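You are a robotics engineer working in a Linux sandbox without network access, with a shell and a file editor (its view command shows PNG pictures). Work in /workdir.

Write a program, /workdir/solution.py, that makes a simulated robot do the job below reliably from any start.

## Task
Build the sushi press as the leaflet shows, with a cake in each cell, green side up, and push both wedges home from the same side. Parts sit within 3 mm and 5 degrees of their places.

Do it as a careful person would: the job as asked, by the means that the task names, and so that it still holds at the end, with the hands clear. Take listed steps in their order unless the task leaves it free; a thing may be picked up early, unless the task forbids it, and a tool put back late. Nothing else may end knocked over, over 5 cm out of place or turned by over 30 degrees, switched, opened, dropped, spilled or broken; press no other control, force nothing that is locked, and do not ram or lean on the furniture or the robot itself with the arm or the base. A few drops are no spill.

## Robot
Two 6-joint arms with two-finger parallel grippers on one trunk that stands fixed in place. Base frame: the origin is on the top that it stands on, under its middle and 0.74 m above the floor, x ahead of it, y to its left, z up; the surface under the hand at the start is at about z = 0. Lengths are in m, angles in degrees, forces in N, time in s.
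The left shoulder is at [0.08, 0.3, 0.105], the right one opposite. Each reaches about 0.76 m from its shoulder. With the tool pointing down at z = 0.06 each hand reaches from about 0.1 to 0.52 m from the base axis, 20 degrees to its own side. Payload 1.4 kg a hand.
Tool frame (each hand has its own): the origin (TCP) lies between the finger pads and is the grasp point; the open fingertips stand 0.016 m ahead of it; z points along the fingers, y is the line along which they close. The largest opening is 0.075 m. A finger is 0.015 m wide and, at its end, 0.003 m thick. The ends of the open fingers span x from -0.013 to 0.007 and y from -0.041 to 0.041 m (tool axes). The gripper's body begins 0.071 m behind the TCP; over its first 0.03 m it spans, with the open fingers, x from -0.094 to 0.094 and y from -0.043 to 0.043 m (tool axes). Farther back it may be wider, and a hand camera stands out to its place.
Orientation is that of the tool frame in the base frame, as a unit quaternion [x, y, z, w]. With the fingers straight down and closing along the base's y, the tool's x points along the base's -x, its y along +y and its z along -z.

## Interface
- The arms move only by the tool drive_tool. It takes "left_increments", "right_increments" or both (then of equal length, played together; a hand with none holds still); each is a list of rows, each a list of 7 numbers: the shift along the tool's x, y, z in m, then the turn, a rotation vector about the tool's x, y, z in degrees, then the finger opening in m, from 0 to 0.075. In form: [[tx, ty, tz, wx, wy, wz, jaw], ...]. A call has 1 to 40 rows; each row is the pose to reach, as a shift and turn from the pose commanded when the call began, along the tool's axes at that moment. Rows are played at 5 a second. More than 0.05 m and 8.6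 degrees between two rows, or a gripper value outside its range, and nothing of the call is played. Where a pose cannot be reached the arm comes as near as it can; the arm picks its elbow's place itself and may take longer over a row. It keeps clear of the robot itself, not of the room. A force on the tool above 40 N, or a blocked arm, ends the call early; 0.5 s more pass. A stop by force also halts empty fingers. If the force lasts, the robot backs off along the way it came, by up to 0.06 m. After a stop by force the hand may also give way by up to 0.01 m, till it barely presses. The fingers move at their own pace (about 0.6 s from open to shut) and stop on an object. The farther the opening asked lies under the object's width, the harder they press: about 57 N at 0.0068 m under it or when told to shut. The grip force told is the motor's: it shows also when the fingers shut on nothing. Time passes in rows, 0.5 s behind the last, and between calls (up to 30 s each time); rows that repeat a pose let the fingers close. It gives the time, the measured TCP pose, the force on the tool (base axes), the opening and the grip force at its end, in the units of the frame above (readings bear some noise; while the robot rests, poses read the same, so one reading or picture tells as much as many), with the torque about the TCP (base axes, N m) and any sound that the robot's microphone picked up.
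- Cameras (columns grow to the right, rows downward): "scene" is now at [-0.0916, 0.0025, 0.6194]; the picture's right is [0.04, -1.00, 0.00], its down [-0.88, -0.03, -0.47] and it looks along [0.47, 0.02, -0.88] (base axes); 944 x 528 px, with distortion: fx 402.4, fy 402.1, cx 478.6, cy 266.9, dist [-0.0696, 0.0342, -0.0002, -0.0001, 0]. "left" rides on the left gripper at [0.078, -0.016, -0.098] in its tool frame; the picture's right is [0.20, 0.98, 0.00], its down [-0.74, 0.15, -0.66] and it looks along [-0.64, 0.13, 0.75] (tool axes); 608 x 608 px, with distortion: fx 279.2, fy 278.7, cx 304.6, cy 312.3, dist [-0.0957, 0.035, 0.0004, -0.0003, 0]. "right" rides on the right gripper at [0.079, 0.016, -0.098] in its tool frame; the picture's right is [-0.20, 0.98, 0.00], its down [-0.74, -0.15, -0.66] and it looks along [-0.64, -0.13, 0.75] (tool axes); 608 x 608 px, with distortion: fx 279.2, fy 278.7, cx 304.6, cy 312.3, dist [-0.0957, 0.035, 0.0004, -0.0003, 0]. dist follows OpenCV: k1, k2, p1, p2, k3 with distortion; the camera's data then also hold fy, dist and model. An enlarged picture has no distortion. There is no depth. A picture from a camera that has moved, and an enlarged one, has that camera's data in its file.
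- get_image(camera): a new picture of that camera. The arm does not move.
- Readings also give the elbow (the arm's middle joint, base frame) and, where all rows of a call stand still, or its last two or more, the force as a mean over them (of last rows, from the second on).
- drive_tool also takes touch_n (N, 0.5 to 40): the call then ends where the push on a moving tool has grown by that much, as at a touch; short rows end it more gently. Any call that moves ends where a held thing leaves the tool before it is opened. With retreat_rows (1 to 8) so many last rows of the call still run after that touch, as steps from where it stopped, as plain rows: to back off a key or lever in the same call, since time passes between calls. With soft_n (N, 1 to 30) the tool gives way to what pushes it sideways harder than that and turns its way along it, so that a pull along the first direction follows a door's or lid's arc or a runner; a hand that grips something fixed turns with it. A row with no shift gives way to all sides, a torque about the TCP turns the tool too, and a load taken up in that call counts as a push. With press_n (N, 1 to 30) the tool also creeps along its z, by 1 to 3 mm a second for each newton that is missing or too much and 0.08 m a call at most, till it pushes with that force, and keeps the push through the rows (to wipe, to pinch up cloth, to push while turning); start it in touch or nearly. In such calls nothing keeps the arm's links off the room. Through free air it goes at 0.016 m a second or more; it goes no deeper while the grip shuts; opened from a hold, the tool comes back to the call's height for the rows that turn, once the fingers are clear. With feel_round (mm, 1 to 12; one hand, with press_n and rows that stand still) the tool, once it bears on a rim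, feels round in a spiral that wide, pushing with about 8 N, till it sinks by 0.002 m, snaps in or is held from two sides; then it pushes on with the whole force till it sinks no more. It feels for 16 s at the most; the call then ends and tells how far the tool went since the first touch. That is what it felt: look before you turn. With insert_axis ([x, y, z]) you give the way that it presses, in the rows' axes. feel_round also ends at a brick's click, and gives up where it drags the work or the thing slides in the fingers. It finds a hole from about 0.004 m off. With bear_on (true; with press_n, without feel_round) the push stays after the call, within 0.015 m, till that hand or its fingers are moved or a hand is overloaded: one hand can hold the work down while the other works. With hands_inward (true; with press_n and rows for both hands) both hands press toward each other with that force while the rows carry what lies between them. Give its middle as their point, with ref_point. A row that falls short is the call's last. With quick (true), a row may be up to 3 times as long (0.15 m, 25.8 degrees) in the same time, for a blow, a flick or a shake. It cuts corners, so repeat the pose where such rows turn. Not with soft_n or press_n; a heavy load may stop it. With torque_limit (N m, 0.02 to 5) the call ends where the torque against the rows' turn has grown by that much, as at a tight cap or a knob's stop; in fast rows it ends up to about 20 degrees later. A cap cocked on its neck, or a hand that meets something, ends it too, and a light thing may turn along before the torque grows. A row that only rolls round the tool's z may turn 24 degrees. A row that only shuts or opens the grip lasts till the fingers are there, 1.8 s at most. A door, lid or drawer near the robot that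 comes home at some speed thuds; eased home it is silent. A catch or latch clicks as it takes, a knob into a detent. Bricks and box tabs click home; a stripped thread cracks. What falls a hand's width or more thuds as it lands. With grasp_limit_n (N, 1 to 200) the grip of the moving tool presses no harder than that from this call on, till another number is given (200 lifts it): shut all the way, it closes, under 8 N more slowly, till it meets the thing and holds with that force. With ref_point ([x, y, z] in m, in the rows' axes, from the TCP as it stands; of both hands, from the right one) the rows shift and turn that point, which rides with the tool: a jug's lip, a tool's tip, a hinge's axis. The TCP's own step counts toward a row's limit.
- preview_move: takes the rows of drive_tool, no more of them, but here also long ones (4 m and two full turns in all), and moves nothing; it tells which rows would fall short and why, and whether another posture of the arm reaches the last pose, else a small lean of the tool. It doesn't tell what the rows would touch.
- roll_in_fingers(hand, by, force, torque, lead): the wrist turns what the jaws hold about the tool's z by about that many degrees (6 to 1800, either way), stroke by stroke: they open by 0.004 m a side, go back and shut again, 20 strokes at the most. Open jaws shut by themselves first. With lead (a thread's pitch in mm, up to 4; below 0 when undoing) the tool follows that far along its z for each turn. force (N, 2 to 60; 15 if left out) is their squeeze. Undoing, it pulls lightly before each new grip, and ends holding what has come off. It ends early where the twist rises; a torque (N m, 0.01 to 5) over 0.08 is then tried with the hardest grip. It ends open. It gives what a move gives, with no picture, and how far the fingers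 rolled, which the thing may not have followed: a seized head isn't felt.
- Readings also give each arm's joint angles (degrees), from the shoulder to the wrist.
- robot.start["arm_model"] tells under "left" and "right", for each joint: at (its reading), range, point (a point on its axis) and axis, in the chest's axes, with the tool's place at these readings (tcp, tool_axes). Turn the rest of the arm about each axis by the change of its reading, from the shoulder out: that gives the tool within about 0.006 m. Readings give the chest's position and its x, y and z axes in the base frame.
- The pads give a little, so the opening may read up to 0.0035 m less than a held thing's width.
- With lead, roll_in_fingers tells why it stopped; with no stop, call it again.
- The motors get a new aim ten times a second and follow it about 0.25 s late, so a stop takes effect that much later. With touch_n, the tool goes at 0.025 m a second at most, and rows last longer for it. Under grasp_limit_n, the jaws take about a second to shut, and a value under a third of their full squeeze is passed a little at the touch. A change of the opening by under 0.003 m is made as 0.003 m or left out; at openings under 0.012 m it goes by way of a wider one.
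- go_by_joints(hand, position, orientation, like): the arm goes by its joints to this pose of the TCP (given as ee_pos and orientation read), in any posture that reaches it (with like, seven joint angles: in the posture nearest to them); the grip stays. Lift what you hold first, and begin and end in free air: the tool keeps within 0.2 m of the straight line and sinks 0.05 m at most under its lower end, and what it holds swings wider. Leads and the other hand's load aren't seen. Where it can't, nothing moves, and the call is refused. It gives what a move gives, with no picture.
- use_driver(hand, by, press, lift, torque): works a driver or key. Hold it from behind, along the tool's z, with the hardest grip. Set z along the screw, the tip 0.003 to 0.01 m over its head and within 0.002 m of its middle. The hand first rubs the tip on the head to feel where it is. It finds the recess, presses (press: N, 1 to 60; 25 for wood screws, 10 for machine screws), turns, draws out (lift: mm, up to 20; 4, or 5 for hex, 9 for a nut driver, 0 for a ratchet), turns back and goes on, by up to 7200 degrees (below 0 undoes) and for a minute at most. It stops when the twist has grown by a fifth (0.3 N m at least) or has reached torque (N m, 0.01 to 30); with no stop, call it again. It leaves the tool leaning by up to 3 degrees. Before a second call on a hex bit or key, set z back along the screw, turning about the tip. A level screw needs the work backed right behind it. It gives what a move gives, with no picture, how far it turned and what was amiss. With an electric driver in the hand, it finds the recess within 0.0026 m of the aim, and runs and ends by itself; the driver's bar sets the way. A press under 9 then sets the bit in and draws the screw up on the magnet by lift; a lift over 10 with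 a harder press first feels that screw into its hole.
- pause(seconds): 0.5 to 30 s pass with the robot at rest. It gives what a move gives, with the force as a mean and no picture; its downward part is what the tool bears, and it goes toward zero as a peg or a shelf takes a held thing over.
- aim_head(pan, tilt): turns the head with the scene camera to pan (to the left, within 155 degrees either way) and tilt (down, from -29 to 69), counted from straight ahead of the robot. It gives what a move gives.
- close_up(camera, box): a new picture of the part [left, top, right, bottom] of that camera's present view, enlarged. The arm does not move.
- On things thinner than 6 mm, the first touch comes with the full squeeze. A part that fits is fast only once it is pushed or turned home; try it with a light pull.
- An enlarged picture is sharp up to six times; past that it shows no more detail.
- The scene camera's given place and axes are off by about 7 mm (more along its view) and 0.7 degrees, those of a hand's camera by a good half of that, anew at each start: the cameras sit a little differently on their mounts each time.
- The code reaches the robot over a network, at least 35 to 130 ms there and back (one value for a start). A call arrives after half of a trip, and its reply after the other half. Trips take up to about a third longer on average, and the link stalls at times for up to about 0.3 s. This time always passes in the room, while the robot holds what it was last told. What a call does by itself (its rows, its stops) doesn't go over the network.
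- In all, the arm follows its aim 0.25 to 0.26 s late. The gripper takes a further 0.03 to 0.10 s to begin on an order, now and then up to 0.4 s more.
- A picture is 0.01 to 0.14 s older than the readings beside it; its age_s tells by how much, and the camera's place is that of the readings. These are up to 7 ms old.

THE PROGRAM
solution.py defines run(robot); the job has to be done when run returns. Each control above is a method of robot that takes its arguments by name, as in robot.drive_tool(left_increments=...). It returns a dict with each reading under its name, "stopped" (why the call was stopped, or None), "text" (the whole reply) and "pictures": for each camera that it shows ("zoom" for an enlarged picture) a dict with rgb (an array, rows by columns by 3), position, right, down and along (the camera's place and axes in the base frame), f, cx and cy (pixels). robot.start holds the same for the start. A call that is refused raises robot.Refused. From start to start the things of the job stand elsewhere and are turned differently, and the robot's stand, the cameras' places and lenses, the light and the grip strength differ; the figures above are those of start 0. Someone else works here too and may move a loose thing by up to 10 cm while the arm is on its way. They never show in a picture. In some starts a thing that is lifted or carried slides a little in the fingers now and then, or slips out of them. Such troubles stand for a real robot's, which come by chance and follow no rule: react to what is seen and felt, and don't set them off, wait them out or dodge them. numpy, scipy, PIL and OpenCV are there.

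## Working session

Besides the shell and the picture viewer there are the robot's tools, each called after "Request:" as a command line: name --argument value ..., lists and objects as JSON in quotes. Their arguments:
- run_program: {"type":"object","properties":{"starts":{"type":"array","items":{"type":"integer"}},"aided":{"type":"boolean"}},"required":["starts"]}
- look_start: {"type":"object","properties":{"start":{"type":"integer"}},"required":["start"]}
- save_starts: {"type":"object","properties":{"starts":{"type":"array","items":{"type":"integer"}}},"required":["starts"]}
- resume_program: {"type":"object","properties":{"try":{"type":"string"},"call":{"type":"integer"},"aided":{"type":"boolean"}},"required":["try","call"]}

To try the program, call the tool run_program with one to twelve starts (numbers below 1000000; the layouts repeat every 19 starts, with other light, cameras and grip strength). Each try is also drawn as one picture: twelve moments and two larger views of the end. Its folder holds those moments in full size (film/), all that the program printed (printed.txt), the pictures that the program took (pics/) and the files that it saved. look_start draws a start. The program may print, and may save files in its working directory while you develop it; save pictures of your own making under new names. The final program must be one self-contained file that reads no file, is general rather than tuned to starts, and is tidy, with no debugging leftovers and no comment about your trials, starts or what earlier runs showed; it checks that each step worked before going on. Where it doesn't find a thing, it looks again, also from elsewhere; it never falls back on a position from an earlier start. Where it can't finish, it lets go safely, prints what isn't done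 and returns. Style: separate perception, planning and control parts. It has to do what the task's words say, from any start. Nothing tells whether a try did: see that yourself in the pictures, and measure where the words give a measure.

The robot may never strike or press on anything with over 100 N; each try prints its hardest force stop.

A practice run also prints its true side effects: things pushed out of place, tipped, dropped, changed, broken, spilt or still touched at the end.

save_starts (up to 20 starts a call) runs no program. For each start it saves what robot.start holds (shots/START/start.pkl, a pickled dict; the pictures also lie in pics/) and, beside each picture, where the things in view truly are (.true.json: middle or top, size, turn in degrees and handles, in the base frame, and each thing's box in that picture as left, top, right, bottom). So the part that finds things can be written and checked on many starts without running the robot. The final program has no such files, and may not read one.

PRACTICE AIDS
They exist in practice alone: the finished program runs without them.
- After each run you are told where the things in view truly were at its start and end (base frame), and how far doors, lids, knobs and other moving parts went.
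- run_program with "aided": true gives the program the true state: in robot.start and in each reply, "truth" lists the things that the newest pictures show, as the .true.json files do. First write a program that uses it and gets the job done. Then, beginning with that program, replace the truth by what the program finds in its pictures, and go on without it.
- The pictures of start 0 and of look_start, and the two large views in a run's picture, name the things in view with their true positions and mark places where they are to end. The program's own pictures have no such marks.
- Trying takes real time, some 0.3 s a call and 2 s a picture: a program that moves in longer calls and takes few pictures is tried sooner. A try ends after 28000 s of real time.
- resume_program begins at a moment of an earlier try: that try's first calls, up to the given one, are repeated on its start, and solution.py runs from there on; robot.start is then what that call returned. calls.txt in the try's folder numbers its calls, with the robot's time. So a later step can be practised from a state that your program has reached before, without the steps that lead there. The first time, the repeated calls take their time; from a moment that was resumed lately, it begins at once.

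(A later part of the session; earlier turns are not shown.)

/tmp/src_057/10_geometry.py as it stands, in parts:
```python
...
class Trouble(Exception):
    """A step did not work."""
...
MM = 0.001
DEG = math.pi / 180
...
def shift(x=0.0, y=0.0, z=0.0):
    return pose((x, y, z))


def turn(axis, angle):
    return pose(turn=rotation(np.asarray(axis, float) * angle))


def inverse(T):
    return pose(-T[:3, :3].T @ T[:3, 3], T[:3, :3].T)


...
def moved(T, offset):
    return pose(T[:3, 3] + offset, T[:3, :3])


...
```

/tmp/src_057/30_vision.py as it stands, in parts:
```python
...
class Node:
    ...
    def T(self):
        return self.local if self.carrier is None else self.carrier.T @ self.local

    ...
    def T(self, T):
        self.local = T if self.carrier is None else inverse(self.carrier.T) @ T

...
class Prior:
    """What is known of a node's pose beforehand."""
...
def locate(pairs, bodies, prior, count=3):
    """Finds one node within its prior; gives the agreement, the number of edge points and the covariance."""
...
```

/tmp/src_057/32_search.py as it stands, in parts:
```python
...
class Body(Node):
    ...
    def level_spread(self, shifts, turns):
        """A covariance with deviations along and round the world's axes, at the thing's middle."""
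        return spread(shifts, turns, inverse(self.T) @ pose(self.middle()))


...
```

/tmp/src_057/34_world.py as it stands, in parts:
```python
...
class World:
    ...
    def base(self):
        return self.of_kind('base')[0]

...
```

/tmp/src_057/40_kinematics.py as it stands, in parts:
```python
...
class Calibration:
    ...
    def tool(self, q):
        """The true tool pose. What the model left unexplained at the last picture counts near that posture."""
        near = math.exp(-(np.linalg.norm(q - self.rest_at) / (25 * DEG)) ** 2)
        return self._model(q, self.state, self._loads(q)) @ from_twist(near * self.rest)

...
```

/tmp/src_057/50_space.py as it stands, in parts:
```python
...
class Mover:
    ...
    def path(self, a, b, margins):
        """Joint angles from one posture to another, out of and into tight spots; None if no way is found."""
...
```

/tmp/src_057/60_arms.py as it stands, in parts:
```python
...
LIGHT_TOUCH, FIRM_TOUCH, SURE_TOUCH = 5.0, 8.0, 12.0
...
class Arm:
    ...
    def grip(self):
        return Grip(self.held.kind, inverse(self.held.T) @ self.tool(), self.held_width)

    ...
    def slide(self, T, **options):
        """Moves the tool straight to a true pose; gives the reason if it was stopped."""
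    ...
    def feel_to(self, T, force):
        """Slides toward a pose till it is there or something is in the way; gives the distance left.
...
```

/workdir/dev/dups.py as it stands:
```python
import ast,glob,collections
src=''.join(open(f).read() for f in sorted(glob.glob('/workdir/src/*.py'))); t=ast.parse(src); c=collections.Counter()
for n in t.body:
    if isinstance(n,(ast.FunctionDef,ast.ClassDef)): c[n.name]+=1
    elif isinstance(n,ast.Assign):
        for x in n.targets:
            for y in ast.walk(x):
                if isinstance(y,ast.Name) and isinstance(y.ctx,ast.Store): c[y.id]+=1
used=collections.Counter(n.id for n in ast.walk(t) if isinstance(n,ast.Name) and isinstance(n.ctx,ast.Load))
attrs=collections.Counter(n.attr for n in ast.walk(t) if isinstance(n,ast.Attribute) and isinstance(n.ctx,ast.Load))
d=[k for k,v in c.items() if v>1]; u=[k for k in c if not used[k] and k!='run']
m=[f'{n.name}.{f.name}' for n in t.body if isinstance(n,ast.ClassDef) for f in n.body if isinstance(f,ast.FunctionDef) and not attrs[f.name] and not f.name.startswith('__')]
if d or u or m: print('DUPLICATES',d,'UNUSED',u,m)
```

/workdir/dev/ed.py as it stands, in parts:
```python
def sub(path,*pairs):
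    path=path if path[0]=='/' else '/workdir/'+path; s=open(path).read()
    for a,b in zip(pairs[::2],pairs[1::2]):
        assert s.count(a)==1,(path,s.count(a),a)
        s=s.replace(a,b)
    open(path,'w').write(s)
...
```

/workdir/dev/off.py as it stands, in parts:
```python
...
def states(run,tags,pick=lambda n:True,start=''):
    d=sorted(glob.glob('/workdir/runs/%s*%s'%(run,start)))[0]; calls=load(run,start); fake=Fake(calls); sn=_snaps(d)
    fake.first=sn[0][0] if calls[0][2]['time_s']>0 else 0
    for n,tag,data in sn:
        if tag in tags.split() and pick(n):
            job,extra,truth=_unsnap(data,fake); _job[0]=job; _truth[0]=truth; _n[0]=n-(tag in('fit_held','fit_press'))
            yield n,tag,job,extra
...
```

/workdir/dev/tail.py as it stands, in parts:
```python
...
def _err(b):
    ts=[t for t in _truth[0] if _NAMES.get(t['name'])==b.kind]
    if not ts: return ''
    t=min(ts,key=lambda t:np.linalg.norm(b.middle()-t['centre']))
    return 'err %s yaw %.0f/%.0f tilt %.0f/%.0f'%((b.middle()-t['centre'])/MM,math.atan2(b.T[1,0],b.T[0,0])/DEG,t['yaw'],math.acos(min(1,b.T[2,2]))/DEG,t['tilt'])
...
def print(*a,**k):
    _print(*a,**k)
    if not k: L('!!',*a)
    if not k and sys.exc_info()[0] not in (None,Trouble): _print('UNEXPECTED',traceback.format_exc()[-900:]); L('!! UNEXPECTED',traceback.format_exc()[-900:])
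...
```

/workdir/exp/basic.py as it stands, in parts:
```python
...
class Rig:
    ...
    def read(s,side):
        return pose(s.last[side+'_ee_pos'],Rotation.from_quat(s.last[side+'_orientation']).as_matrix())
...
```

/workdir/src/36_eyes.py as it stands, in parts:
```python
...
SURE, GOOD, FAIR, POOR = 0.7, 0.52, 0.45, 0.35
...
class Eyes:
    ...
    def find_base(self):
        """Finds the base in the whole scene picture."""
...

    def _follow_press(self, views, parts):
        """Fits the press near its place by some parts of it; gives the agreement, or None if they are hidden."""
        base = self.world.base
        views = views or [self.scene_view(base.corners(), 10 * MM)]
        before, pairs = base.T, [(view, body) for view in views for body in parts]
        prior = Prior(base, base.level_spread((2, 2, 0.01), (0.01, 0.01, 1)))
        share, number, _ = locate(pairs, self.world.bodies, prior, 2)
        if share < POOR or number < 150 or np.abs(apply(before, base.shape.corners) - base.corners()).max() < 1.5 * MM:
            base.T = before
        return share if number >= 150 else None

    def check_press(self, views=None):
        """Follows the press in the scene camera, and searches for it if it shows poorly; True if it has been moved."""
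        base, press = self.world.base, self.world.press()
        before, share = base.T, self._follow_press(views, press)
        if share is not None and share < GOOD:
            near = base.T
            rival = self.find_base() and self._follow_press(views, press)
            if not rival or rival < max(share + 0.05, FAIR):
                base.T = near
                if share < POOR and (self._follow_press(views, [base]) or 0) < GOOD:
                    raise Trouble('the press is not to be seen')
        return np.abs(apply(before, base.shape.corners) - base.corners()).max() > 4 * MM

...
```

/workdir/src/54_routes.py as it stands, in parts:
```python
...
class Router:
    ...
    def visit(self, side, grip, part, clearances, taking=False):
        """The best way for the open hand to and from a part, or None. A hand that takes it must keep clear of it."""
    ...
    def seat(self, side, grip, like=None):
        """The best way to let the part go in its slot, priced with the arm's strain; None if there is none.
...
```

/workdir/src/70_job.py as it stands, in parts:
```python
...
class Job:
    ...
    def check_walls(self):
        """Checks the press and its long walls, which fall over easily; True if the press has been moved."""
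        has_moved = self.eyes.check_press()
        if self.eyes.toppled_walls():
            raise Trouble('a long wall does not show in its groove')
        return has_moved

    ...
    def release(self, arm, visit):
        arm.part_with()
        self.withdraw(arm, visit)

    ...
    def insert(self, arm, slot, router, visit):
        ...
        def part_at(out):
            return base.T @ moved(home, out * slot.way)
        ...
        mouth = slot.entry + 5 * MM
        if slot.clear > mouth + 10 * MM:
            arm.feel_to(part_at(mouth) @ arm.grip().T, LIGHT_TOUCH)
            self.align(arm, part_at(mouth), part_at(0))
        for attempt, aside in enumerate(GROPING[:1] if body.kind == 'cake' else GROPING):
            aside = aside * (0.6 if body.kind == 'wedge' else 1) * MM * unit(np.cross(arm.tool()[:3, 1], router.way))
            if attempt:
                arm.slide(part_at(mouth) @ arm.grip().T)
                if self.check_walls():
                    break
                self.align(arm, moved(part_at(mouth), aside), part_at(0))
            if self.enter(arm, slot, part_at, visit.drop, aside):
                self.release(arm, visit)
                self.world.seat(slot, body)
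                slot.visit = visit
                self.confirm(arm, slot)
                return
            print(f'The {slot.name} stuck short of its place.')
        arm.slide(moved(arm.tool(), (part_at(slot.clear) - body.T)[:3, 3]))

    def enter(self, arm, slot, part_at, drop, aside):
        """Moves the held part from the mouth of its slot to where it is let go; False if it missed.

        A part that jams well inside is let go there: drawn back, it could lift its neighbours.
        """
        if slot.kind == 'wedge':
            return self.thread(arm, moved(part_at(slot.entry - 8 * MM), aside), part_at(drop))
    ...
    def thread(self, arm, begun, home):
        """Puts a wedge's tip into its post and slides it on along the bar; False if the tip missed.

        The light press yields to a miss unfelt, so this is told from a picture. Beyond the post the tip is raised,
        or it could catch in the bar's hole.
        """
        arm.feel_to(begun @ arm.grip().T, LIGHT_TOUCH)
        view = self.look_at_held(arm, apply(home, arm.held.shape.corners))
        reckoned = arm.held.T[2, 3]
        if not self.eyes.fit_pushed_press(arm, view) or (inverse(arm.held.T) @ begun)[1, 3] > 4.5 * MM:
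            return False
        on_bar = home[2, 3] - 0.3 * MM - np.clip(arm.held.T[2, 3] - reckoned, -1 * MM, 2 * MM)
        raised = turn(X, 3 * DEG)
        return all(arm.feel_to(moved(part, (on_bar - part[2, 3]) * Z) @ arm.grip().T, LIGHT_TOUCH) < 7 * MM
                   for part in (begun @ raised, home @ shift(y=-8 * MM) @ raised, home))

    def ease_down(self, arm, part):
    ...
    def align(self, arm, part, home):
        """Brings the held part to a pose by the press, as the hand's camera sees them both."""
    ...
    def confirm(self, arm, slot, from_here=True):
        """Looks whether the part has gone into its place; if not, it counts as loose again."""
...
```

```bash
cd /workdir && cat src/60_arms.py src/34_world.py && cat dev/ed.py && cat dev/tail.py | head -150
```

```text
# ======================================================================================
# Control: the arms
# ======================================================================================
ROW_SHIFT, ROW_TURN, LEG_ROWS = 40 * MM, 8 * DEG, 18
LIGHT_TOUCH, FIRM_TOUCH, SURE_TOUCH = 5.0, 8.0, 12.0
SQUEEZE, GENTLE_SQUEEZE = 40.0, 15.0
# The squeezes that are tried on a cake, each with the share of its width under which the grip counts as firm.
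SOFT_GRIPS = [(1.0, 0.9)] + [(1.5, 0.9)] * 4 + [(2.0, 0.9)] * 4 + [(2.0, 0.94)] * 4


class Rig:
    """The robot and its latest readings."""

    def __init__(self, robot):
        self.robot, self.readings = robot, dict(robot.start)

    def call(self, control, **arguments):
        try:
            reply = getattr(self.robot, control)(**arguments)
        except self.robot.Refused as refusal:
            raise Trouble(f'{control} was refused: {refusal}') from None
        self.readings.update(reply)
        return reply


def least_width(kind, width):
    """The least opening that the fingers read while they hold a part that wide."""
    return width - (13 * MM if kind == 'cake' else max(3.5 * MM, 0.12 * width))


def legs(side, path):
    """Cuts a path of joint angles at its corners into legs of tool poses, each of which sets off and ends gently."""
    qs = [path[0]]
    for a, b in zip(path, path[1:]):
        count = math.ceil(travel(a, b) / (10 * MM) - 1e-6)
        qs += [a + (b - a) * (i + 1) / count for i in range(count)]
    poses, steps = [tool_pose(side, q) for q in qs], np.diff(qs, axis=0)
    rows = np.cumsum([0] + [max(*np.divide(distance(A, B), (ROW_SHIFT, ROW_TURN)), np.abs(step).max() / ROW_TURN)
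                            for A, B, step in zip(poses, poses[1:], steps)])
    corners = [i + 1 for i, (u, v) in enumerate(zip(steps, steps[1:])) if unit(u) @ unit(v) < math.cos(25 * DEG)]
    ends = rows[[0] + corners + [-1]]
    for begin, end in zip(ends, ends[1:]):
        cuts = np.linspace(begin, end, math.ceil((end - begin) / LEG_ROWS) + 1)
        for first, last in zip(cuts, cuts[1:]):
            shares = np.linspace(0, 1, math.ceil(1.5 * (last - first)) + 3)[1:]
            stations = first + (last - first) * shares ** 2 * (3 - 2 * shares)
            joints = [np.interp(stations, rows, joint) for joint in np.transpose(qs)]
            yield [tool_pose(side, q) for q in np.transpose(joints)]


class Arm:
    """One arm: where it reads that it is, where it truly is, what it holds, and its moves."""

    def __init__(self, rig, side):
        self.rig, self.side, self.jaw = rig, side, WIDEST
        self.calibration = Calibration(side, inverse(self._told_tool()) @ told_pose(rig.robot.start['pictures'][side]))
        self.camera, self.calibrated = Node(np.eye(4)), False
        self.held, self.held_width, self.held_at = None, 0.0, None
        self.update(self._told_tool())
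        self.command, self.free_moves = self.reading, 0

    def _told_tool(self):
        position, quaternion = (self.rig.readings[f'{self.side}_{name}'] for name in ('ee_pos', 'orientation'))
        return pose(position, Rotation.from_quat(quaternion).as_matrix())

    def update(self, reading):
        self.reading, self.q = reading, joint_angles(self.side, reading)
        self.camera.T = self.calibration.tool(self.q) @ self.calibration.mount()

    def tool(self):
        return self.camera.T @ inverse(self.calibration.mount())

    def width(self):
        return self.rig.readings[f'{self.side}_gripper_width']

    def grip(self):
        return Grip(self.held.kind, inverse(self.held.T) @ self.tool(), self.held_width)

    def nodes(self):
        return arm_nodes(self.calibration, self.q, self.width())

    def mover(self, space):
        load = self.held and (inverse(self.tool()) @ self.held.T, PART_CLOUDS[self.held.kind])
        return Mover(self.calibration, space, max(self.jaw, self.width()), load)

    def drive(self, poses, **options):
        """Plays tool poses as the arm would read them; gives the reason if it was stopped.

        Rows count from the pose last commanded, which is never told: the readings scatter round it, so it is averaged.
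        """
        twists = [to_twist(inverse(self.command) @ T) for T in poses]
        rows = [[*map(float, v[:3]), *map(float, v[3:] / DEG), float(self.jaw)] for v in twists]
        stopped = self.rig.call('drive_tool', **{f'{self.side}_increments': rows}, **options)['stopped']
        self.update(self._told_tool())
        missed = distance(poses[-1], self.reading)[0]
        if stopped or missed > 6 * MM:
            self.command, self.free_moves = self.reading, 0
        elif np.abs(twists).max() > 1e-4:
            self.free_moves += 1
            trust = max(0.45 if missed > 1.8 * MM else 0.12, 1 / (self.free_moves + 1))
            self.command = blend(poses[-1], self.reading, trust)
        if stopped and self.held and 'left the tool' in stopped:
            return self.drive([self.command]) or stopped
        if self.has_lost_hold():
            raise Trouble(f'the {self.held.kind} has slipped from the fingers')
        return stopped

    def follow(self, path):
        for leg in legs(self.side, path):
            stopped = self.drive(leg)
            if stopped:
                raise Trouble(f'the {self.side} arm was stopped: {stopped}')

    def slide(self, T, **options):
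        """Moves the tool straight to a true pose; gives the reason if it was stopped."""
        q = self.calibration.joints(T)
        if joint_margin(q) < -1.5 * DEG:
            raise Trouble(f'a pose is beyond the reach of the {self.side} arm')
        goal = tool_pose(self.side, q)
        length, angle = distance(self.command, goal)
        poses = line(self.command, goal, max(8 * MM, length / 38), max(3 * DEG, angle / 38))
        return self.drive(poses + [goal], **options)

    def feel_to(self, T, force):
        """Slides toward a pose till it is there or something is in the way; gives the distance left.

        The joints' friction can feel like a touch, so after each stop it goes on more firmly.
        """
        left = distance(self.tool(), T)[0]
        for _ in range(8):
            stopped, before = self.slide(T, touch_n=force), left
            left = distance(self.tool(), T)[0]
            if not stopped or left < 1 * MM or (before - left < 1 * MM and force >= SURE_TOUCH):
                break
            force = min(1.6 * force, 1.4 * SURE_TOUCH)
        return left

    def set_jaw(self, jaw, **options):
        self.jaw = jaw
        for _ in range(5):
            before = self.width()
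            self.drive([self.command], **options)
            if abs(self.width() - jaw) < 1 * MM or abs(self.width() - before) < 0.4 * MM:
                break

    def shut_softly(self, width):
        """Grips a cake. The least squeeze, which leaves no dent, varies; a feeble grip is let go and taken anew."""
        opening = self.jaw
        for attempt, (squeeze, share) in enumerate(SOFT_GRIPS, 1):
            self.set_jaw(0.0, grasp_limit_n=squeeze)
            if self.width() < share * width:
                return
            self.set_jaw(opening - attempt % 3 * MM)

    def take_hold(self, body, grip):
        """Notes that a body sits in the fingers. Their pads have centred it and turned it square to them."""
        pads, planned = inverse(body.T) @ self.tool() @ PAD, grip.square @ PAD
        closing = planned[:3, 1]
        squared = frame(pads[:3, 3] + closing * (closing @ (planned - pads)[:3, 3]),
                        pads[:3, 2] - closing * (closing @ pads[:3, 2]), closing)
        body.T = self.tool() @ PAD @ inverse(squared)
        body.ride_on(self.camera)
        self.held, self.held_width, self.held_at = body, grip.width, body.local

    def has_lost_hold(self):
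        return self.held is not None and self.width() < least_width(self.held.kind, self.held_width)

    def part_with(self):
        """Notes that the held body no longer rides in the fingers; gives it."""
        body, self.held = self.held, None
        body.ride_on(None)
        body.shape, body.grain = SHAPES[body.kind], None
        return body


# ======================================================================================
# Perception: what is known of the table
# ======================================================================================
# How far a part in its place may show from it: along, across and above (mm), and turned (degrees).
PLAY = {'long wall': ((2, 2, 1.3), 4), 'end wall': ((2, 2, 2), 4), 'divider': ((2, 2, 2), 4), 'cake': ((7, 7, 9), 9),
        'lid': ((2.5, 2.5, 3), 4), 'bar': ((3, 3, 3), 4), 'wedge': ((1.5, 0.8, 1.5), 3.8)}
# The wedges go 1.75 mm deeper than the leaflet draws them, so that their heavy heads cannot tip them off the bar.
WEDGE_Y = -6 + 1.75


class Slot:
    """A part's place in the base's frame, as the leaflet shows it.

    Counted in mm from there along `way`, the part is well outside at `clear` and meets its neighbours at `entry`.
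    Where the fingers have no room, it may be let go short of its place by one of `drops`.
    """

    def __init__(self, name, kind, position, across, clear, entry, drops=(0,), way=Z):
        self.name, self.kind, self.way, self.body, self.visit, self.moves = name, kind, way, None, None, 0
        self.local = pose(np.array(position) * MM) @ turn(Z, 90 * DEG * across)
        self.clear, self.entry, self.drops = clear * MM, entry * MM, np.array(drops) * MM

    def poses(self, base, out=0.0):
        """The equivalent poses of the part, that far out of its place."""
        return [base.T @ moved(self.local, out * self.way) @ flip for flip in symmetries(self.kind)]

    def pose_for(self, base, body):
        return min(self.poses(base), key=lambda T: distance(T, body.T)[1])

    def offset(self, base, body):
        """How the body lies against its place: the shift of its middle in the base's frame, and its turn."""
        T = self.pose_for(base, body)
        return (body.middle() - apply(T, body.shape.centre)) @ base.T[:3, :3], distance(T, body.T)[1]

    def top(self, base):
        """The middle of the part's uppermost face, were it in its place."""
        shape = SHAPES[self.kind]
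        return apply(self.poses(base)[0], shape.corners[shape.corners[:, 2] > shape.high[2] - 1 * MM].mean(0))

    def is_near(self, base, point, reach):
        return np.linalg.norm(apply(self.poses(base)[0], SHAPES[self.kind].centre) - point) < reach

    def holds(self, base, body, plays=PLAY):
        """Whether the body shows in its place, within the play that the press leaves it."""
        offset, angle = self.offset(base, body)
        offset[2] = max(offset[2], offset[2] / 2)
        shifts, degrees = plays[self.kind]
        return body.kind == self.kind and (np.abs(offset) < np.multiply(shifts, MM)).all() and angle < degrees * DEG

    def has_taken(self, base, body):
        """The same, but a wedge need only be in its post."""
        return self.holds(base, body, {**PLAY, 'wedge': ((4, 30, 8), 25)})


def leaflet_slots():
    sides = (('left', -1), ('right', 1))
    return ([Slot(f'{name} long wall', 'long wall', (0, s * GROOVE_Y, SLAB_TOP), False, 18, 6)
             for name, s in (('far', 1), ('near', -1))]
            + [Slot(f'{name} {kind}', kind, (s * x, 0, FLOOR_TOP), True, 46, 19.4, (0, 4, 8, 12))
               for kind, x in (('end wall', END_WALL_X), ('divider', DIVIDER_X)) for name, s in sides]
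            + [Slot(f'{name} cake', 'cake', (s * CELL_PITCH, 0, FLOOR_TOP), False, 46, 38, (25, 28, 31))
               for name, s in (('middle', 0),) + sides]
            + [Slot('lid', 'lid', (0, 0, 58), False, 17, 8), Slot('bar', 'bar', (0, 0, 96), False, 54, 46)]
            + [Slot(f'{name} wedge', 'wedge', (s * POST_X, WEDGE_Y, 109.8), False, 46, 34, (3.5,), unit((0, -1, 0.06)))
               for name, s in sides])


FLOOR = Shape([block(both(2000), both(2000), (-500, 0))])
# Round the press's own part of the table nothing is looked at: the arms keep off the wall and high above the sides.
WORK_ZONE = np.array([(-0.40, 0.34), (-0.62, 0.62)])
SURROUNDINGS = Shape([block((370, 900), both(1500), (0, 900))]
                     + [block(xs, (s * 625, s * 1500), (0, top)) for s in (-1, 1)
                        for xs, top in (((-900, 400), 110), ((20, 400), 300))])


class World:
    """The things found so far. Parts in the press ride on its base, and a held part rides on the hand's camera."""

    def __init__(self):
        self.bodies, self.refuted, self.slots, self.home, self.lost_at = [], [], leaflet_slots(), None, None

    def of_kind(self, *kinds):
        return [body for body in self.bodies if body.kind in kinds]

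    @property
    def base(self):
        return self.of_kind('base')[0]

    def press(self):
        return [self.base] + [slot.body for slot in self.slots if slot.body]

    def loose(self):
        return [body for body in self.bodies if body.kind in RESTS and body.carrier is None]

    def missing(self, kinds):
        return {kind: lack for kind in kinds if (lack := COUNTS[kind] - len(self.of_kind(kind))) > 0}

    def forget(self, body):
        self.bodies.remove(body)
        self.refuted.append(body)
        self.lost_at = body.middle()

    def sort_cross_walls(self):
        """Names the loose cross walls by their thickness, so that there are not too many of either kind."""
        walls = sorted((body for body in self.loose() if body.kind in CROSS_WALLS), key=lambda body: -body.thickness)
        thick, thin = (COUNTS[kind] - sum(body not in walls for body in self.of_kind(kind)) for kind in CROSS_WALLS)
        ends = np.clip(sum(body.thickness > 0 for body in walls), len(walls) - thin, thick)
        for rank, body in enumerate(walls):
            body.kind = CROSS_WALLS[int(rank >= ends)]
            body.shape = SHAPES[body.kind]

    def on_press(self, body):
        """Whether a loose part lies on the press or in it."""
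        points = apply(inverse(self.base.T) @ body.T, body.shape.face_points)
        return ((np.abs(points[:, :2]) < self.base.shape.high[:2]).all(1) & (points[:, 2] > SLAB_TOP * MM)).mean() > 0.3

    def zone(self):
        return WORK_ZONE + self.home[:2, None]

    def ground(self, without=None):
        return Ground(b for b in self.of_kind(*BOARDS) + self.press() if b is not without)

    def unfinished(self):
        return [slot for slot in self.slots if not (slot.body and slot.holds(self.base, slot.body))]

    def next_slot(self, kind=None):
        """The first empty slot, or the first for that kind of part."""
        return next((slot for slot in self.slots if not slot.body and kind in (None, slot.kind)), None)

    def seat(self, slot, body):
        body.ride_on(self.base)
        body.T, slot.body = slot.pose_for(self.base, body), body

    def unseat(self, slot):
        slot.body.ride_on(None)
        slot.body = None

    def obstacles(self, without=None):
        nodes = [Node(np.eye(4), FLOOR), Node(np.eye(4), ROBOT_STAND)]
        if self.home is not None:
            nodes.append(Node(pose(self.home), SURROUNDINGS))
        for board in self.of_kind('mould board'):
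            nodes.append(Node(max((board.T @ turn(Z, k * 90 * DEG) for k in range(4)), key=lambda T: T[0, 0]), RACKS))
        return nodes + [Node(body.T, LEAFLET_STAND) if body.kind == 'leaflet' else body
                        for body in self.bodies if body is not without]
def sub(path,*pairs):
    path=path if path[0]=='/' else '/workdir/'+path; s=open(path).read()
    for a,b in zip(pairs[::2],pairs[1::2]):
        assert s.count(a)==1,(path,s.count(a),a)
        s=s.replace(a,b)
    open(path,'w').write(s)
def between(path,a,b,new):
    path=path if path[0]=='/' else '/workdir/'+path; s=open(path).read(); i=s.index(a); j=s.index(b,i) if b else len(s)
    open(path,'w').write(s[:i]+new+s[j:])

# ---------------- dev harness ----------------
import pickle,time,traceback,sys,os
np.set_printoptions(precision=1,suppress=True,linewidth=200)
_log=open('dev.txt','w'); _t0=time.time(); _n=[0]; _job=[None]; _truth=[[]]; _pic=[0]
_NAMES={'sushi press base':'base','long mould wall':'long wall','thick end wall':'end wall','thin divider':'divider','knotweed sushi cake':'cake','pressing lid':'lid','cross bar':'bar','wedge':'wedge','sushi mould board':'mould board','sushi cake board':'cake board'}
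def L(*a):
    print('%4.0f %4.0f #%d'%(time.time()-_t0,_job[0].rig.readings.get('time_s',0) if _job[0] else 0,_n[0]),*a,file=_log,flush=True)
def _tw(T): return to_twist(T)/np.r_[[MM]*3,[DEG]*3]
_still={}
def _watch(truth):
    for t in truth:
        if t['name'] in _NAMES and 'board' not in t['name'] and 'base' not in t['name']: continue
        if 'bowl' in t['name']: continue
        c=np.array(t.get('centre',t.get('top',[0,0,0])),float); s=_still.setdefault(t['name'],[c,c])
        if np.linalg.norm(c-s[1])>3*MM: L('!! TRUE MOVE',t['name'],(c-s[1])/MM); s[1]=c
class _Robot:
    def __init__(s,r):
        s.r=r; s.start=r.start; s.Refused=r.Refused; s.f=None if os.environ.get('REPLAY') else open('calls.pkl','wb'); s.save('start',{},r.start); _truth[0]=r.start.get('truth',[])
    def save(s,name,kw,rep):
        if s.f is None: return
        rep=dict(rep); rep['pictures']={k:dict(p,rgb=cv2.imencode('.png',np.ascontiguousarray(p['rgb']),[cv2.IMWRITE_PNG_COMPRESSION,1])[1]) for k,p in (rep.get('pictures') or {}).items()}
        pickle.dump((name,kw,rep),s.f); s.f.flush()
    def __getattr__(s,name):
        def f(**kw):
            rep=getattr(s.r,name)(**kw); _n[0]+=1; s.save(name,kw,rep)
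            if rep.get('truth'): _truth[0]=rep['truth']; _watch(rep['truth'])
            if name=='drive_tool':
                side='left' if 'left_increments' in kw else 'right'
                snd=[l for l in rep.get('text','').split('\n') if 'sound' in l.lower() or 'heard' in l.lower()]
                if rep['stopped'] or snd or 'touch_n' in kw or 'short' in rep.get('text',''): L('      drive',side,len(kw[side+'_increments']),np.array(kw[side+'_increments'][-1][:3])/MM,{k:v for k,v in kw.items() if 'incr' not in k},'F',np.array(rep[side+'_contact_force']),'w %.1f'%(rep[side+'_gripper_width']/MM),(rep['stopped'] or '')[:70],snd or '','SHORT' if 'short' in rep.get('text','') else '')
            return rep
        return f
def _err(b):
    ts=[t for t in _truth[0] if _NAMES.get(t['name'])==b.kind]
    if not ts: return ''
    t=min(ts,key=lambda t:np.linalg.norm(b.middle()-t['centre']))
    return 'err %s yaw %.0f/%.0f tilt %.0f/%.0f'%((b.middle()-t['centre'])/MM,math.atan2(b.T[1,0],b.T[0,0])/DEG,t['yaw'],math.acos(min(1,b.T[2,2]))/DEG,t['tilt'])
def _true_off(slot,w):
    ts=[t for t in _truth[0] if _NAMES.get(t['name'])==slot.kind]; bs=[t for t in _truth[0] if t['name']=='sushi press base']
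    if not ts or not bs: return ''
    c=np.array(bs[0]['centre'])*(1,1,0); B=max((pose(c)@turn(Z,bs[0]['yaw']*DEG+k) for k in (0,math.pi)),key=lambda T:T[0,1])
    o=min((apply(inverse(B),t['centre'])-apply(slot.local,SHAPES[slot.kind].centre) for t in ts),key=np.linalg.norm)
    return 'TRUE %s'%(o/MM)
def _draw(views,bodies,tag):
    for view in views:
        im=np.ascontiguousarray((255*(view.rgb[...,::-1]/255)**.75).astype(np.uint8))
        for b in bodies:
            if not view.shows(b): continue
            t=Trace(view,b,_job[0].world.bodies,most=500)
            for u in view.project(apply(b.T,t.points)): cv2.circle(im,tuple(np.round(u*16).astype(int)),12,(255,0,0) if b.carrier is not view.camera else (0,0,255),-1,cv2.LINE_AA,4)
        cv2.putText(im,'%d %s'%(_n[0],tag),(4,16),0,.55,(0,255,255),2)
        os.makedirs('ov',exist_ok=True); _pic[0]+=1; cv2.imwrite('ov/%03d_%03d_%s.jpg'%(_n[0],_pic[0],tag),im)
def _wrap(cls,name,after=None,before=None):
    f=getattr(cls,name)
    def g(s,*a,**k):
        c=before(s,*a,**k) if before else None
        r=f(s,*a,**k)
        if after: after(s,r,c,*a,**k)
        return r
    setattr(cls,name,g)
_last=[None]; _views=[]
_locate=locate
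def locate(*a,**k):
    r=_locate(*a,**k); _last[0]='%.2f/%d'%r[:2]; return r
_wrap(Eyes,'hand_view',lambda s,r,c,*a,**k:_views.append(r) or _views.__delitem__(slice(0,-5)))
_wrap(Eyes,'scene_view',lambda s,r,c,*a,**k:_views.append(r) or _views.__delitem__(slice(0,-5)))
def _a(s,r,c,arm,views,without=None):
    L('    press',arm.side,r,_last[0],'cam moved',_tw(inverse(c)@arm.camera.T),'mount',arm.calibration.state[12:15]/MM,'sd',np.sqrt(np.diag(arm.calibration.covariance)[12:15])/MM)
    if without is None: _draw(views,s.world.bodies,'press')
_wrap(Eyes,'fit_press',_a,lambda s,arm,*a,**k:arm.camera.T)
def _a(s,r,c,arm,view,**k):
    P=inverse(arm.tool()@PAD); L('    held',r,_last[0],'moved',_tw(P@arm.held.T@inverse(P@c)),'w %.1f'%(arm.width()/MM),_err(arm.held))
    _draw([view],[arm.held],'held')
_wrap(Eyes,'fit_bar_ends',lambda s,r,c,b:(L('    ends',_last[0],(b.middle()-c)/MM,_err(b),'base',_err(s.world.base)),_draw(_views[-1:],[b],'ends')),lambda s,b:b.middle())
_wrap(Eyes,'fit_held',_a,lambda s,arm,view,**k:arm.held.T)
def _a(s,r,c,arm,body):
    L('    loose',body.kind,r,_last[0],'moved',_tw(inverse(c[0])@body.T),'cam',_tw(inverse(c[1])@arm.camera.T),_err(body)); _draw(_views[-1:],s.world.bodies,'loose')
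_wrap(Eyes,'fit_loose',_a,lambda s,arm,body:(body.T,arm.camera.T))
def _a(s,r,c,arm,slot,fall):
    o,a=slot.offset(s.world.base,slot.body); L('    seated',r,_last[0],o/MM,_true_off(slot,s.world),'%.1f deg'%(a/DEG),_err(slot.body)); _draw(_views[-1:],s.world.bodies,'seated')
_wrap(Eyes,'fit_seated',_a)
_wrap(Eyes,'fit_pushed_press',lambda s,r,c,arm,view:(L('    pushed',r,_last[0],'wedge by',(arm.held.middle()-c)/MM),_draw([view],s.world.bodies,'pushed')),lambda s,arm,view:arm.held.middle())
_wrap(Eyes,'check_press',lambda s,r,c,*a:L('    check moved' if r else '    check',r,_last[0],_tw(inverse(c)@s.world.base.T)),lambda s,*a:s.world.base.T)
def _a(s,r,c,*a):
    L('  survey: missing',s.world.missing(COUNTS),'cam',_tw(inverse(s.scene_prior.mean)@s.scene.T))
    for b in s.world.bodies: L('      %-11s q%.2f'%(b.kind,b.quality),b.middle()/MM,'tilt %.0f'%(math.acos(min(1,b.T[2,2]))/DEG),_err(b))
    _draw(_views[-5:],s.world.bodies,'survey')
_wrap(Eyes,'survey',_a)
_wrap(Eyes,'search_missing',lambda s,r,c,arm:(L('    sweep missing',s.world.missing(RESTS)),_draw([r],s.world.bodies,'sweep')))
_wrap(Eyes,'find_again',lambda s,r,c,arm,b:(L('    find again',b in s.world.bodies,b.middle()/MM,_err(b)),_draw(_views[-1:],s.world.bodies,'again')))
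def _v(v): return v and '%s w%.0f tilt %.0f %s jaw %.0f g%.1f c%.1f drop %s at %s'%(v.side,v.grip.width/MM,math.acos(min(1,-v.T[2,2]))/DEG,'cam-low' if v.T[2,0]<-.1 else 'cam-high' if v.T[2,0]>.1 else '',v.jaw/MM,getattr(v.grip,'cost',0),v.cost,v.drop,v.T[:3,3]/MM)
_choose=choose_part
def choose_part(w,c,slot):
    r=_choose(w,c,slot); L('PICK',slot.name,r and _v(r[1]),r and (r[1].grip.askew/DEG if r[1].grip.askew.any() else '')); return r
_wrap(Router,'next_visit',lambda s,r,c,*a:L('PUT',_v(r),*(('HANDOVER to',_v(r.taker)) if r and r.taker else ())))
_wrap(Eyes,'fit_offered',lambda s,r,c,t,g:(L('    offered',_last[0],'hand by',(t.tool()[:3,3]-c)/MM,_err(g.held)),_draw(_views[-1:],[g.held],'offered')),lambda s,t,g:t.tool()[:3,3])
_wrap(Arm,'feel_to',lambda s,r,c,T,f:L('    feel_to left %.1f'%(r/MM),(s.tool()[:3,3]-T[:3,3])/MM,'%.1f deg'%(distance(s.tool(),T)[1]/DEG)))
_wrap(Arm,'set_jaw',lambda s,r,c,jaw,**k:k and L('    shut',k,'w %.1f'%(s.width()/MM),'N',s.rig.readings[s.side+'_gripper_force']))
_wrap(Job,'__init__',lambda s,r,c,*a:_job.__setitem__(0,s))
import io
class _P(pickle.Pickler):
    def persistent_id(s,o):
        if isinstance(o,Shape): return next((k for k,v in SHAPES.items() if v is o),'cake')
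        if isinstance(o,_Robot): return '@robot'
        if isinstance(o,type) and globals().get(o.__name__) is o: return '@'+o.__name__
        if isinstance(o,np.ndarray) and o.dtype==np.uint8 and o.ndim==3: return ('rgb',o.shape)
def _unsnap(data,robot):
    class U(pickle.Unpickler):
        def persistent_load(s,k):
            return np.broadcast_to(np.uint8(0),k[1]) if isinstance(k,tuple) else robot if k=='@robot' else globals()[k[1:]] if k[0]=='@' else SHAPES[k]
    return U(io.BytesIO(data)).load()
def _snap(tag,*extra):
    b=io.BytesIO(); _P(b).dump((_job[0],extra,_truth[0]))
    with open('snaps.pkl','ab') as f: pickle.dump((_n[0],tag,b.getvalue()),f)
def _snaps(d):
    f=open(d+'/snaps.pkl','rb'); out=[]
    while True:
        try: out.append(pickle.load(f))
        except EOFError: return out
_SNAP=[True]
for _name in ('fit_loose','find_again','fit_seated','fit_held','fit_press'):
    _wrap(Eyes,_name,None,lambda s,arm,*a,_name=_name,**k:_SNAP[0] and _snap(_name,arm,*[x for x in a if not isinstance(x,(View,list))]))
for _name in ('pick','put'):
    _wrap(Job,_name,None,lambda s,*a,_name=_name:_SNAP[0] and _snap(_name,*a))
_print=print
def print(*a,**k):
    _print(*a,**k)
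    if not k: L('!!',*a)
    if not k and sys.exc_info()[0] not in (None,Trouble): _print('UNEXPECTED',traceback.format_exc()[-900:]); L('!! UNEXPECTED',traceback.format_exc()[-900:])
_run=run; _Job=Job
def run(robot):
    global Job
    robot=_Robot(robot)
    if robot.start['time_s']>0:
        d,n=open('/workdir/dev/resume.txt').read().split(); _n[0]=int(n)
        job,extra,_=_unsnap([x for x in _snaps(d) if x[0]==int(n)][-1][2],robot); _job[0]=job
        Job.__new__=lambda c,*a:job; Job.__init__=lambda s,r:None; Job.prepare=lambda s:None
        if os.path.exists('/workdir/dev/patch.py'): 
            g=dict(globals(),job=job,extra=extra); exec(open('/workdir/dev/patch.py').read(),g)
            if g.get('STOP'): return
    try: _run(robot)
    except Exception: print(traceback.format_exc()[-1500:])
    L('end')
    try: _judge(robot)
    except Exception: print(traceback.format_exc()[-600:])
def _judge(robot):
    if not _truth[0]: return
    robot.get_image(camera='scene'); w=_job[0].world; bad=[]; out=[]
    bs=[t for t in _truth[0] if t['name']=='sushi press base'][0]
```

```bash
cd /workdir && grep -n "def locate" -A48 src/30_vision.py src/32_search.py | cut -d- -f2- | head -90; awk '{n=substr($3,2)+0} n>=570 && n<=620' runs/061_start87/dev.txt | cut -c1-220 | head -90
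```

```text
src/30_vision.py:462:def locate(pairs, bodies, prior, count=3):
463-    """Finds one node within its prior; gives the agreement, the number of edge points and the covariance."""
464-    node, results = prior.node, []
465-    for T in proposals(pairs, bodies, prior, count):
466-        node.T = T
467-        refine(pairs, bodies, [prior], 7)
468-        traces, covariances = refine(pairs, bodies, [prior], 4)
469-        share, number = agreement(traces)
470-        results.append((share - 0.002 * prior.cost(), share, number, covariances[node], node.T))
471-    _, share, number, covariance, node.T = max(results, key=lambda r: r[0])
472-    return share, number, covariance
1552  918 #571     press left True 0.68/562 cam moved [-0.   0.1  0.1 -0.1  0.  -0. ] mount [1.2 1.5 0.4] sd [0.4 0.7 0.7]
1554  918 #571     seated True 0.78/171 [ 0.5 -4.2  0.8] TRUE [ 0.  -3.8  1.3] 5.4 deg err [-0.9  2.  -0.4] yaw -89/-91 tilt 5/6
1555  918 #571 PICK right wedge right w14 tilt 15 cam-low jaw 32 g0.7 c0.4 drop None at [ 411.1 -400.9   21.1] 
1564  937 #578     loose wedge True 0.28/219 moved [-0.1  0.2  0.   0.2 -1.1 -0.2] cam [ 0.1  0.  -0.  -0.   0.   0.1] err [ 7.4  2.7 -0.1] yaw -92/-92 tilt 1/0
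1565  938 #580       drive right 5 [ 6.3  0.3 23.5] {'touch_n': 5.0} F [-0.3 -0.1  0.7] w 26.3   
1565  940 #580     feel_to left 0.6 [-0.2  0.4  0.4] 0.2 deg
1565  940 #581       drive right 2 [1.  0.  3.9] {'touch_n': 5.0} F [-0.2  0.2  0.2] w 26.3   
1565  941 #581     feel_to left 0.7 [-0.1  0.2  0.6] 0.2 deg
1566  943 #583     shut {'grasp_limit_n': 40.0} w 13.2 N 35.3
1568  944 #585     held True 0.84/76 moved [-0.2 -0.1  0.1 -0.   0.7  0.6] w 13.2 err [ 7.6  1.6 -0.1] yaw -92/-92 tilt 1/0
1571  944 #586     check False 0.66/2863 [0. 0. 0. 0. 0. 0.]
1571  944 #586 PUT right w14 tilt 16 cam-low jaw 24 g0.0 c0.1 drop 0.0035 at [343.6 -59.7 131.4]
1577  951 #589     held True 0.80/77 moved [ 0.   0.  -0.  -0.  -0.   0.1] w 13.2 err [ 3.7  1.1 -1.1] yaw -89/-90 tilt 0/1
1579  954 #592     held True 0.79/76 moved [-0.1 -0.1  0.1  0.  -0.1 -0.1] w 13.2 err [ 3.4  1.3 -2.1] yaw -89/-90 tilt 0/1
1580  954 #592     press right True 0.63/451 cam moved [-1.   0.7  2.4  0.2  0.3  0.4] mount [-2.8 -0.1  3.1] sd [0.5 0.7 0.6]
1581  954 #593       drive right 2 [ 1.6  0.8 -1.7] {'touch_n': 8.0} F [-0.6 -1.1 -0.7] w 13.2   
1581  956 #593     feel_to left 0.5 [-0.2 -0.4  0.2] 0.3 deg
1581  956 #594       drive right 4 [-19.1  -0.7   6.2] {'touch_n': 5.0} F [-1.3 -0.5 -0.7] w 13.2   
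1581  958 #594     feel_to left 2.1 [-1.6 -1.2 -0.4] 0.2 deg
1583  958 #595     held True 0.80/71 moved [-0.  -0.   0.   0.   0.   0.1] w 13.2 err [ 6.3  0.1 -2.7] yaw -90/-90 tilt 0/1
1584  958 #595     pushed True 0.67/357 wedge by [ 0.5  0.8 -0.9]
1585  958 #596       drive right 3 [1.  0.5 2.1] {'touch_n': 5.0} F [1.2 1.7 0.4] w 13.2   
1585  960 #596     feel_to left 0.8 [-0.5 -0.7 -0. ] 0.6 deg
1586  960 #597       drive right 3 [-13.9  -0.5   4.4] {'touch_n': 5.0} F [ 1.3  1.7 -0.9] w 13.2 stopped in row 2 (right hand): the force on the tool changed by as muc  
1587  962 #598       drive right 3 [-14.1   0.3   4. ] {'touch_n': 8.0} F [-2.5 -0.5 -3. ] w 13.2   
1587  963 #598     feel_to left 7.2 [-6.8 -2.5 -0.3] 1.2 deg
1587  963 #598 !! The right wedge stuck short of its place.
1588  963 #599 !! TRUE MOVE sushi press base [-6.  0.  0.]
1591  964 #600     check moved True 0.66/2373 [-0.2 -5.2 -0.  -0.  -0.  -2.9]
1593  964 #601 !! TRUE MOVE sushi press base [-12.   1.   0.]
1601  967 #604 !! The right wedge: the press is not to be seen.
1604  967 #605 !! TRUE MOVE sushi press base [-6. -5.  0.]
1608  971 #606 !! TRUE MOVE sushi press base [  28. -159.    0.]
1608  971 #606 !! TRUE MOVE sushi cake board [  33. -131.    0.]
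1625  980 #614 !! The right wedge: the press is not to be seen.
1638  980 #620 !! The right wedge: the press is not to be seen.
```

```bash
cd /workdir && cp -r src /tmp/src_before_edit && python - <<'E'
import sys; sys.path.insert(0,'dev')
from ed import *
sub('src/70_job.py',
"""        on_bar = home[2, 3] - 0.3 * MM - np.clip(arm.held.T[2, 3] - reckoned, -1 * MM, 2 * MM)
        raised = turn(X, 3 * DEG)
        return all(arm.feel_to(moved(part, (on_bar - part[2, 3]) * Z) @ arm.grip().T, LIGHT_TOUCH) < 7 * MM
                   for part in (begun @ raised, home @ shift(y=-8 * MM) @ raised, home))
""",
"""        on_bar = home[2, 3] - 0.7 * MM - np.clip(arm.held.T[2, 3] - reckoned, 0, 2 * MM)
        raised = turn(X, 3 * DEG)
        for part in (begun @ raised, home @ shift(y=-8 * MM) @ raised, home):
            if arm.feel_to(moved(part, (on_bar - part[2, 3]) * Z) @ arm.grip().T, LIGHT_TOUCH) > 7 * MM:
                break
        return (inverse(begun) @ arm.held.T)[1, 3] > 3 * MM
""",
"""                if self.check_walls():
                    break
                self.align(arm, moved(part_at(mouth), aside), part_at(0))
            if self.enter(arm, slot, part_at, visit.drop, aside):
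                self.release(arm, visit)
                self.world.seat(slot, body)
                slot.visit = visit
                self.confirm(arm, slot)
                return
            print(f'The {slot.name} stuck short of its place.')
        arm.slide(moved(arm.tool(), (part_at(slot.clear) - body.T)[:3, 3]))
""",
"""                if self.check_walls():
                    still_inside = (body.T - part_at(slot.entry - 2 * MM))[:3, 3] @ base.T[:3, :3] @ slot.way < 0
                    if still_inside:
                        return self.leave_in(arm, slot, visit)
                    break
                self.align(arm, moved(part_at(mouth), aside), part_at(0))
            if self.enter(arm, slot, part_at, visit.drop, aside):
                return self.leave_in(arm, slot, visit)
            print(f'The {slot.name} stuck short of its place.')
        arm.slide(moved(arm.tool(), (part_at(slot.clear) - body.T)[:3, 3]))

    def leave_in(self, arm, slot, visit):
        body = arm.held
        self.release(arm, visit)
        self.world.seat(slot, body)
        slot.visit = visit
        self.confirm(arm, slot)
""")
sub('src/36_eyes.py',
"""    def _follow_press(self, views, parts):""","""    def _follow_press(self, views, parts, slack=1):""",
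"""        prior = Prior(base, base.level_spread((2, 2, 0.01), (0.01, 0.01, 1)))
        share, number, _ = locate(pairs, self.world.bodies, prior, 2)
""","""        prior = Prior(base, base.level_spread((2 * slack, 2 * slack, 0.01), (0.01, 0.01, slack)))
        share, number, _ = locate(pairs, self.world.bodies, prior, 2 * slack)
""",
"""        if share is not None and share < GOOD:
            near = base.T
            rival = self.find_base() and self._follow_press(views, press)
            if not rival or rival < max(share + 0.05, FAIR):
                base.T = near
                if share < POOR and (self._follow_press(views, [base]) or 0) < GOOD:
                    raise Trouble('the press is not to be seen')
""","""        if share is None:
            return False
        for anywhere in (False, True):
            if share < GOOD:
                near = base.T
                rival = (not anywhere or self.find_base()) and self._follow_press(views, press, 1 if anywhere else 4)
                if rival and rival > max(share + 0.05, FAIR):
                    share = rival
                else:
                    base.T = near
        if share < POOR and (self._follow_press(views, [base]) or 0) < GOOD:
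            raise Trouble('the press is not to be seen')
""")
E
./mk.sh src/*.py dev/tail.py; cat dev/off.py; cat dev/patch.py; cat mk.sh; grep -n "def proposals" -A32 src/30_vision.py
```

```text
# offline access to the snapshots of a run with the present code
import sys,os,glob,pickle; sys.path.insert(0,'/workdir')
os.environ['REPLAY']='1'; os.makedirs('/tmp/off',exist_ok=True); os.system('rm -rf /tmp/off/ov'); os.chdir('/tmp/off')
for f in sorted(glob.glob('/workdir/src/*.py'))+['/workdir/dev/tail.py']: exec(compile(open(f).read(),f,'exec'))
from dev.pics import *; from dev.tile import tile
_SNAP[0]=False; _log=sys.stdout
class Fake:
    def __init__(s,calls): s.calls=calls
    def close_up(s,**kw):
        _n[0]+=1; c=s.calls[_n[0]-s.first]; assert c[0]=='close_up',c[0]
        _truth[0]=c[2].get('truth') or _truth[0]
        return dict(c[2],pictures={'zoom':pic(c)})
    class Refused(Exception): pass
def states(run,tags,pick=lambda n:True,start=''):
    d=sorted(glob.glob('/workdir/runs/%s*%s'%(run,start)))[0]; calls=load(run,start); fake=Fake(calls); sn=_snaps(d)
    fake.first=sn[0][0] if calls[0][2]['time_s']>0 else 0
    for n,tag,data in sn:
        if tag in tags.split() and pick(n):
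            job,extra,truth=_unsnap(data,fake); _job[0]=job; _truth[0]=truth; _n[0]=n-(tag in('fit_held','fit_press'))
            yield n,tag,job,extra
def show(files,cols=4,scale=.62): cv2.imwrite('/workdir/dev/a.png',tile([cv2.imread(f) for f in files],cols,scale))
for s,t in zip(job.world.slots,leaflet_slots()):
    b,v=s.body,s.visit; s.__dict__.update(t.__dict__); s.body=b; s.visit=v
job.troubled=False
#!/bin/bash
cat "$@" > /workdir/solution.py
python3 /workdir/dev/dups.py
428:def proposals(pairs, bodies, prior, count):
429-    """The likeliest distinct poses of one node within its prior."""
430-    node, root = prior.node, np.linalg.cholesky(prior.covariance)
431-    traces = trace_all(pairs, bodies, 1, max(60, 360 // len(pairs)))
432-    if not traces:
433-        return [node.T]
434-    J = np.vstack([trace.linearise()[1][node] for trace in traces]) @ root
435-    reach = int(np.clip(2.8 * np.percentile(np.linalg.norm(J, axis=1), 80), 6, 90))
436-    for trace in traces:
437-        trace.measure(reach)
438-    strength = np.vstack([t.strength for t in traces])
439-    padded, rows = np.pad(strength, ((0, 0), (1, 1))), np.arange(len(J))
440-    rng = np.random.default_rng(0)
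441-    draws = rng.normal(size=(2500, 6)) * rng.uniform(0.3, 1.4, (2500, 1))
442-    width = max(reach / 12, 1.5)
443-    while True:
444-        falloff = -0.35 * (np.arange(-int(2 * width), int(2 * width) + 1)[None] / width) ** 2
445-        field = np.maximum(ndimage.grey_dilation(padded, structure=falloff), 0).astype(np.float32)
446-        columns = np.clip(np.rint(draws @ J.T).astype(int) + reach + 1, 0, 2 * reach + 2)
447-        score = field[rows, columns].mean(1) - 0.003 * (draws ** 2).sum(1)
448-        kept = []
449-        for i in np.argsort(-score)[:400]:
450-            if all(np.abs(J[::7] @ (draws[i] - k)).mean() > max(0.6 * width, 1.5) for k in kept):
451-                kept.append(draws[i])
452-            if len(kept) == 16:
453-                break
454-        if width <= 1.5:
455-            return [node.T @ from_twist(root @ k) for k in kept[:count]]
456-        jitter = np.linalg.cholesky(np.linalg.inv(J.T @ J / len(J) / (0.5 * width) ** 2 + 6 * np.eye(6)))
457-        draws = np.repeat(kept, 80, 0)
458-        draws += rng.normal(size=draws.shape) @ jitter.T * rng.uniform(0, 1.3, (len(draws), 1))
459-        width = max(width / 1.7, 1.5)
460-
```

```bash
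cd /workdir && sed -n '598,608p' runs/061_start87/calls.txt | cut -c1-150; cat > /tmp/t.py <<'E'
exec(open('/workdir/dev/off.py').read())
for n,tag,job,extra in states('061','fit_held',lambda n:n==595,'87'):
    e=job.eyes; base=job.world.base
    _n[0]=599; print(e.check_press(), base.T[:3,3]/MM, _err(base))
    calls=e.rig.robot.calls
    class Same:
        Refused=Exception
        def close_up(s,**kw):
            c=calls[602]; _truth[0]=c[2].get('truth') or _truth[0]
            return dict(c[2],pictures={'zoom':pic(c)})
    e.rig.robot=Same()
    t=time.time(); print(e.check_press(), base.T[:3,3]/MM, _err(base), time.time()-t)
E
python /tmp/t.py 2>&1 | tail
```

```text
598 963.0 s drive_tool
599 964.3 s drive_tool
600 964.4 s close_up
601 966.7 s drive_tool
602 966.8 s close_up
603 967.8 s close_up
604 968.3 s close_up
605 970.6 s drive_tool
606 974.8 s drive_tool
607 979.0 s drive_tool
608 980.4 s drive_tool
   2  958 #600     check moved True 0.66/2393 [-0.2 -5.2 -0.  -0.  -0.  -2.9]
True [370.6  62.7  -0. ] err [1.6 2.7 0.2] yaw -92/-93 tilt 0/0
   2  958 #600 !! True [370.6  62.7  -0. ] err [1.6 2.7 0.2] yaw -92/-93 tilt 0/0
   5  958 #600     check moved True 0.66/2043 [ -0.8 -11.4  -0.   -0.    0.   -4.9]
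True [359.2  63.9  -0. ] err [2.2 2.9 0.2] yaw -97/-98 tilt 0/0 3.406970500946045
   5  958 #600 !! True [359.2  63.9  -0. ] err [2.2 2.9 0.2] yaw -97/-98 tilt 0/0 3.406970500946045
```

```bash
cd /workdir && ./mk.sh src/*.py && awk 'length>120' solution.py | head; python -m pyflakes solution.py 2>&1 | head; python -c "import solution" && head -30 solution.py && cp solution.py /tmp/final_065.py
```

```text
python3.13: No module named pyflakes
"""Builds the sushi press: long walls, end walls, dividers, three cakes, lid, bar and two wedges, in that order.

Perception fits models of the parts to the cameras' pictures and keeps a picture of the table up to date.
Planning chooses arms, grips and free paths; a part that lies awkwardly is regripped on the table or between the hands.
Control carries each part to its slot, aligns it by sight, lowers it by touch, and looks whether it sits.
"""
import contextlib
import functools
import itertools
import math

import cv2
import numpy as np
from scipy import ndimage
from scipy.spatial import ConvexHull
from scipy.spatial.transform import Rotation


class Trouble(Exception):
    """A step did not work."""


# ======================================================================================
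# Geometry
# ======================================================================================
MM = 0.001
DEG = math.pi / 180
X, Y, Z = np.eye(3)
```

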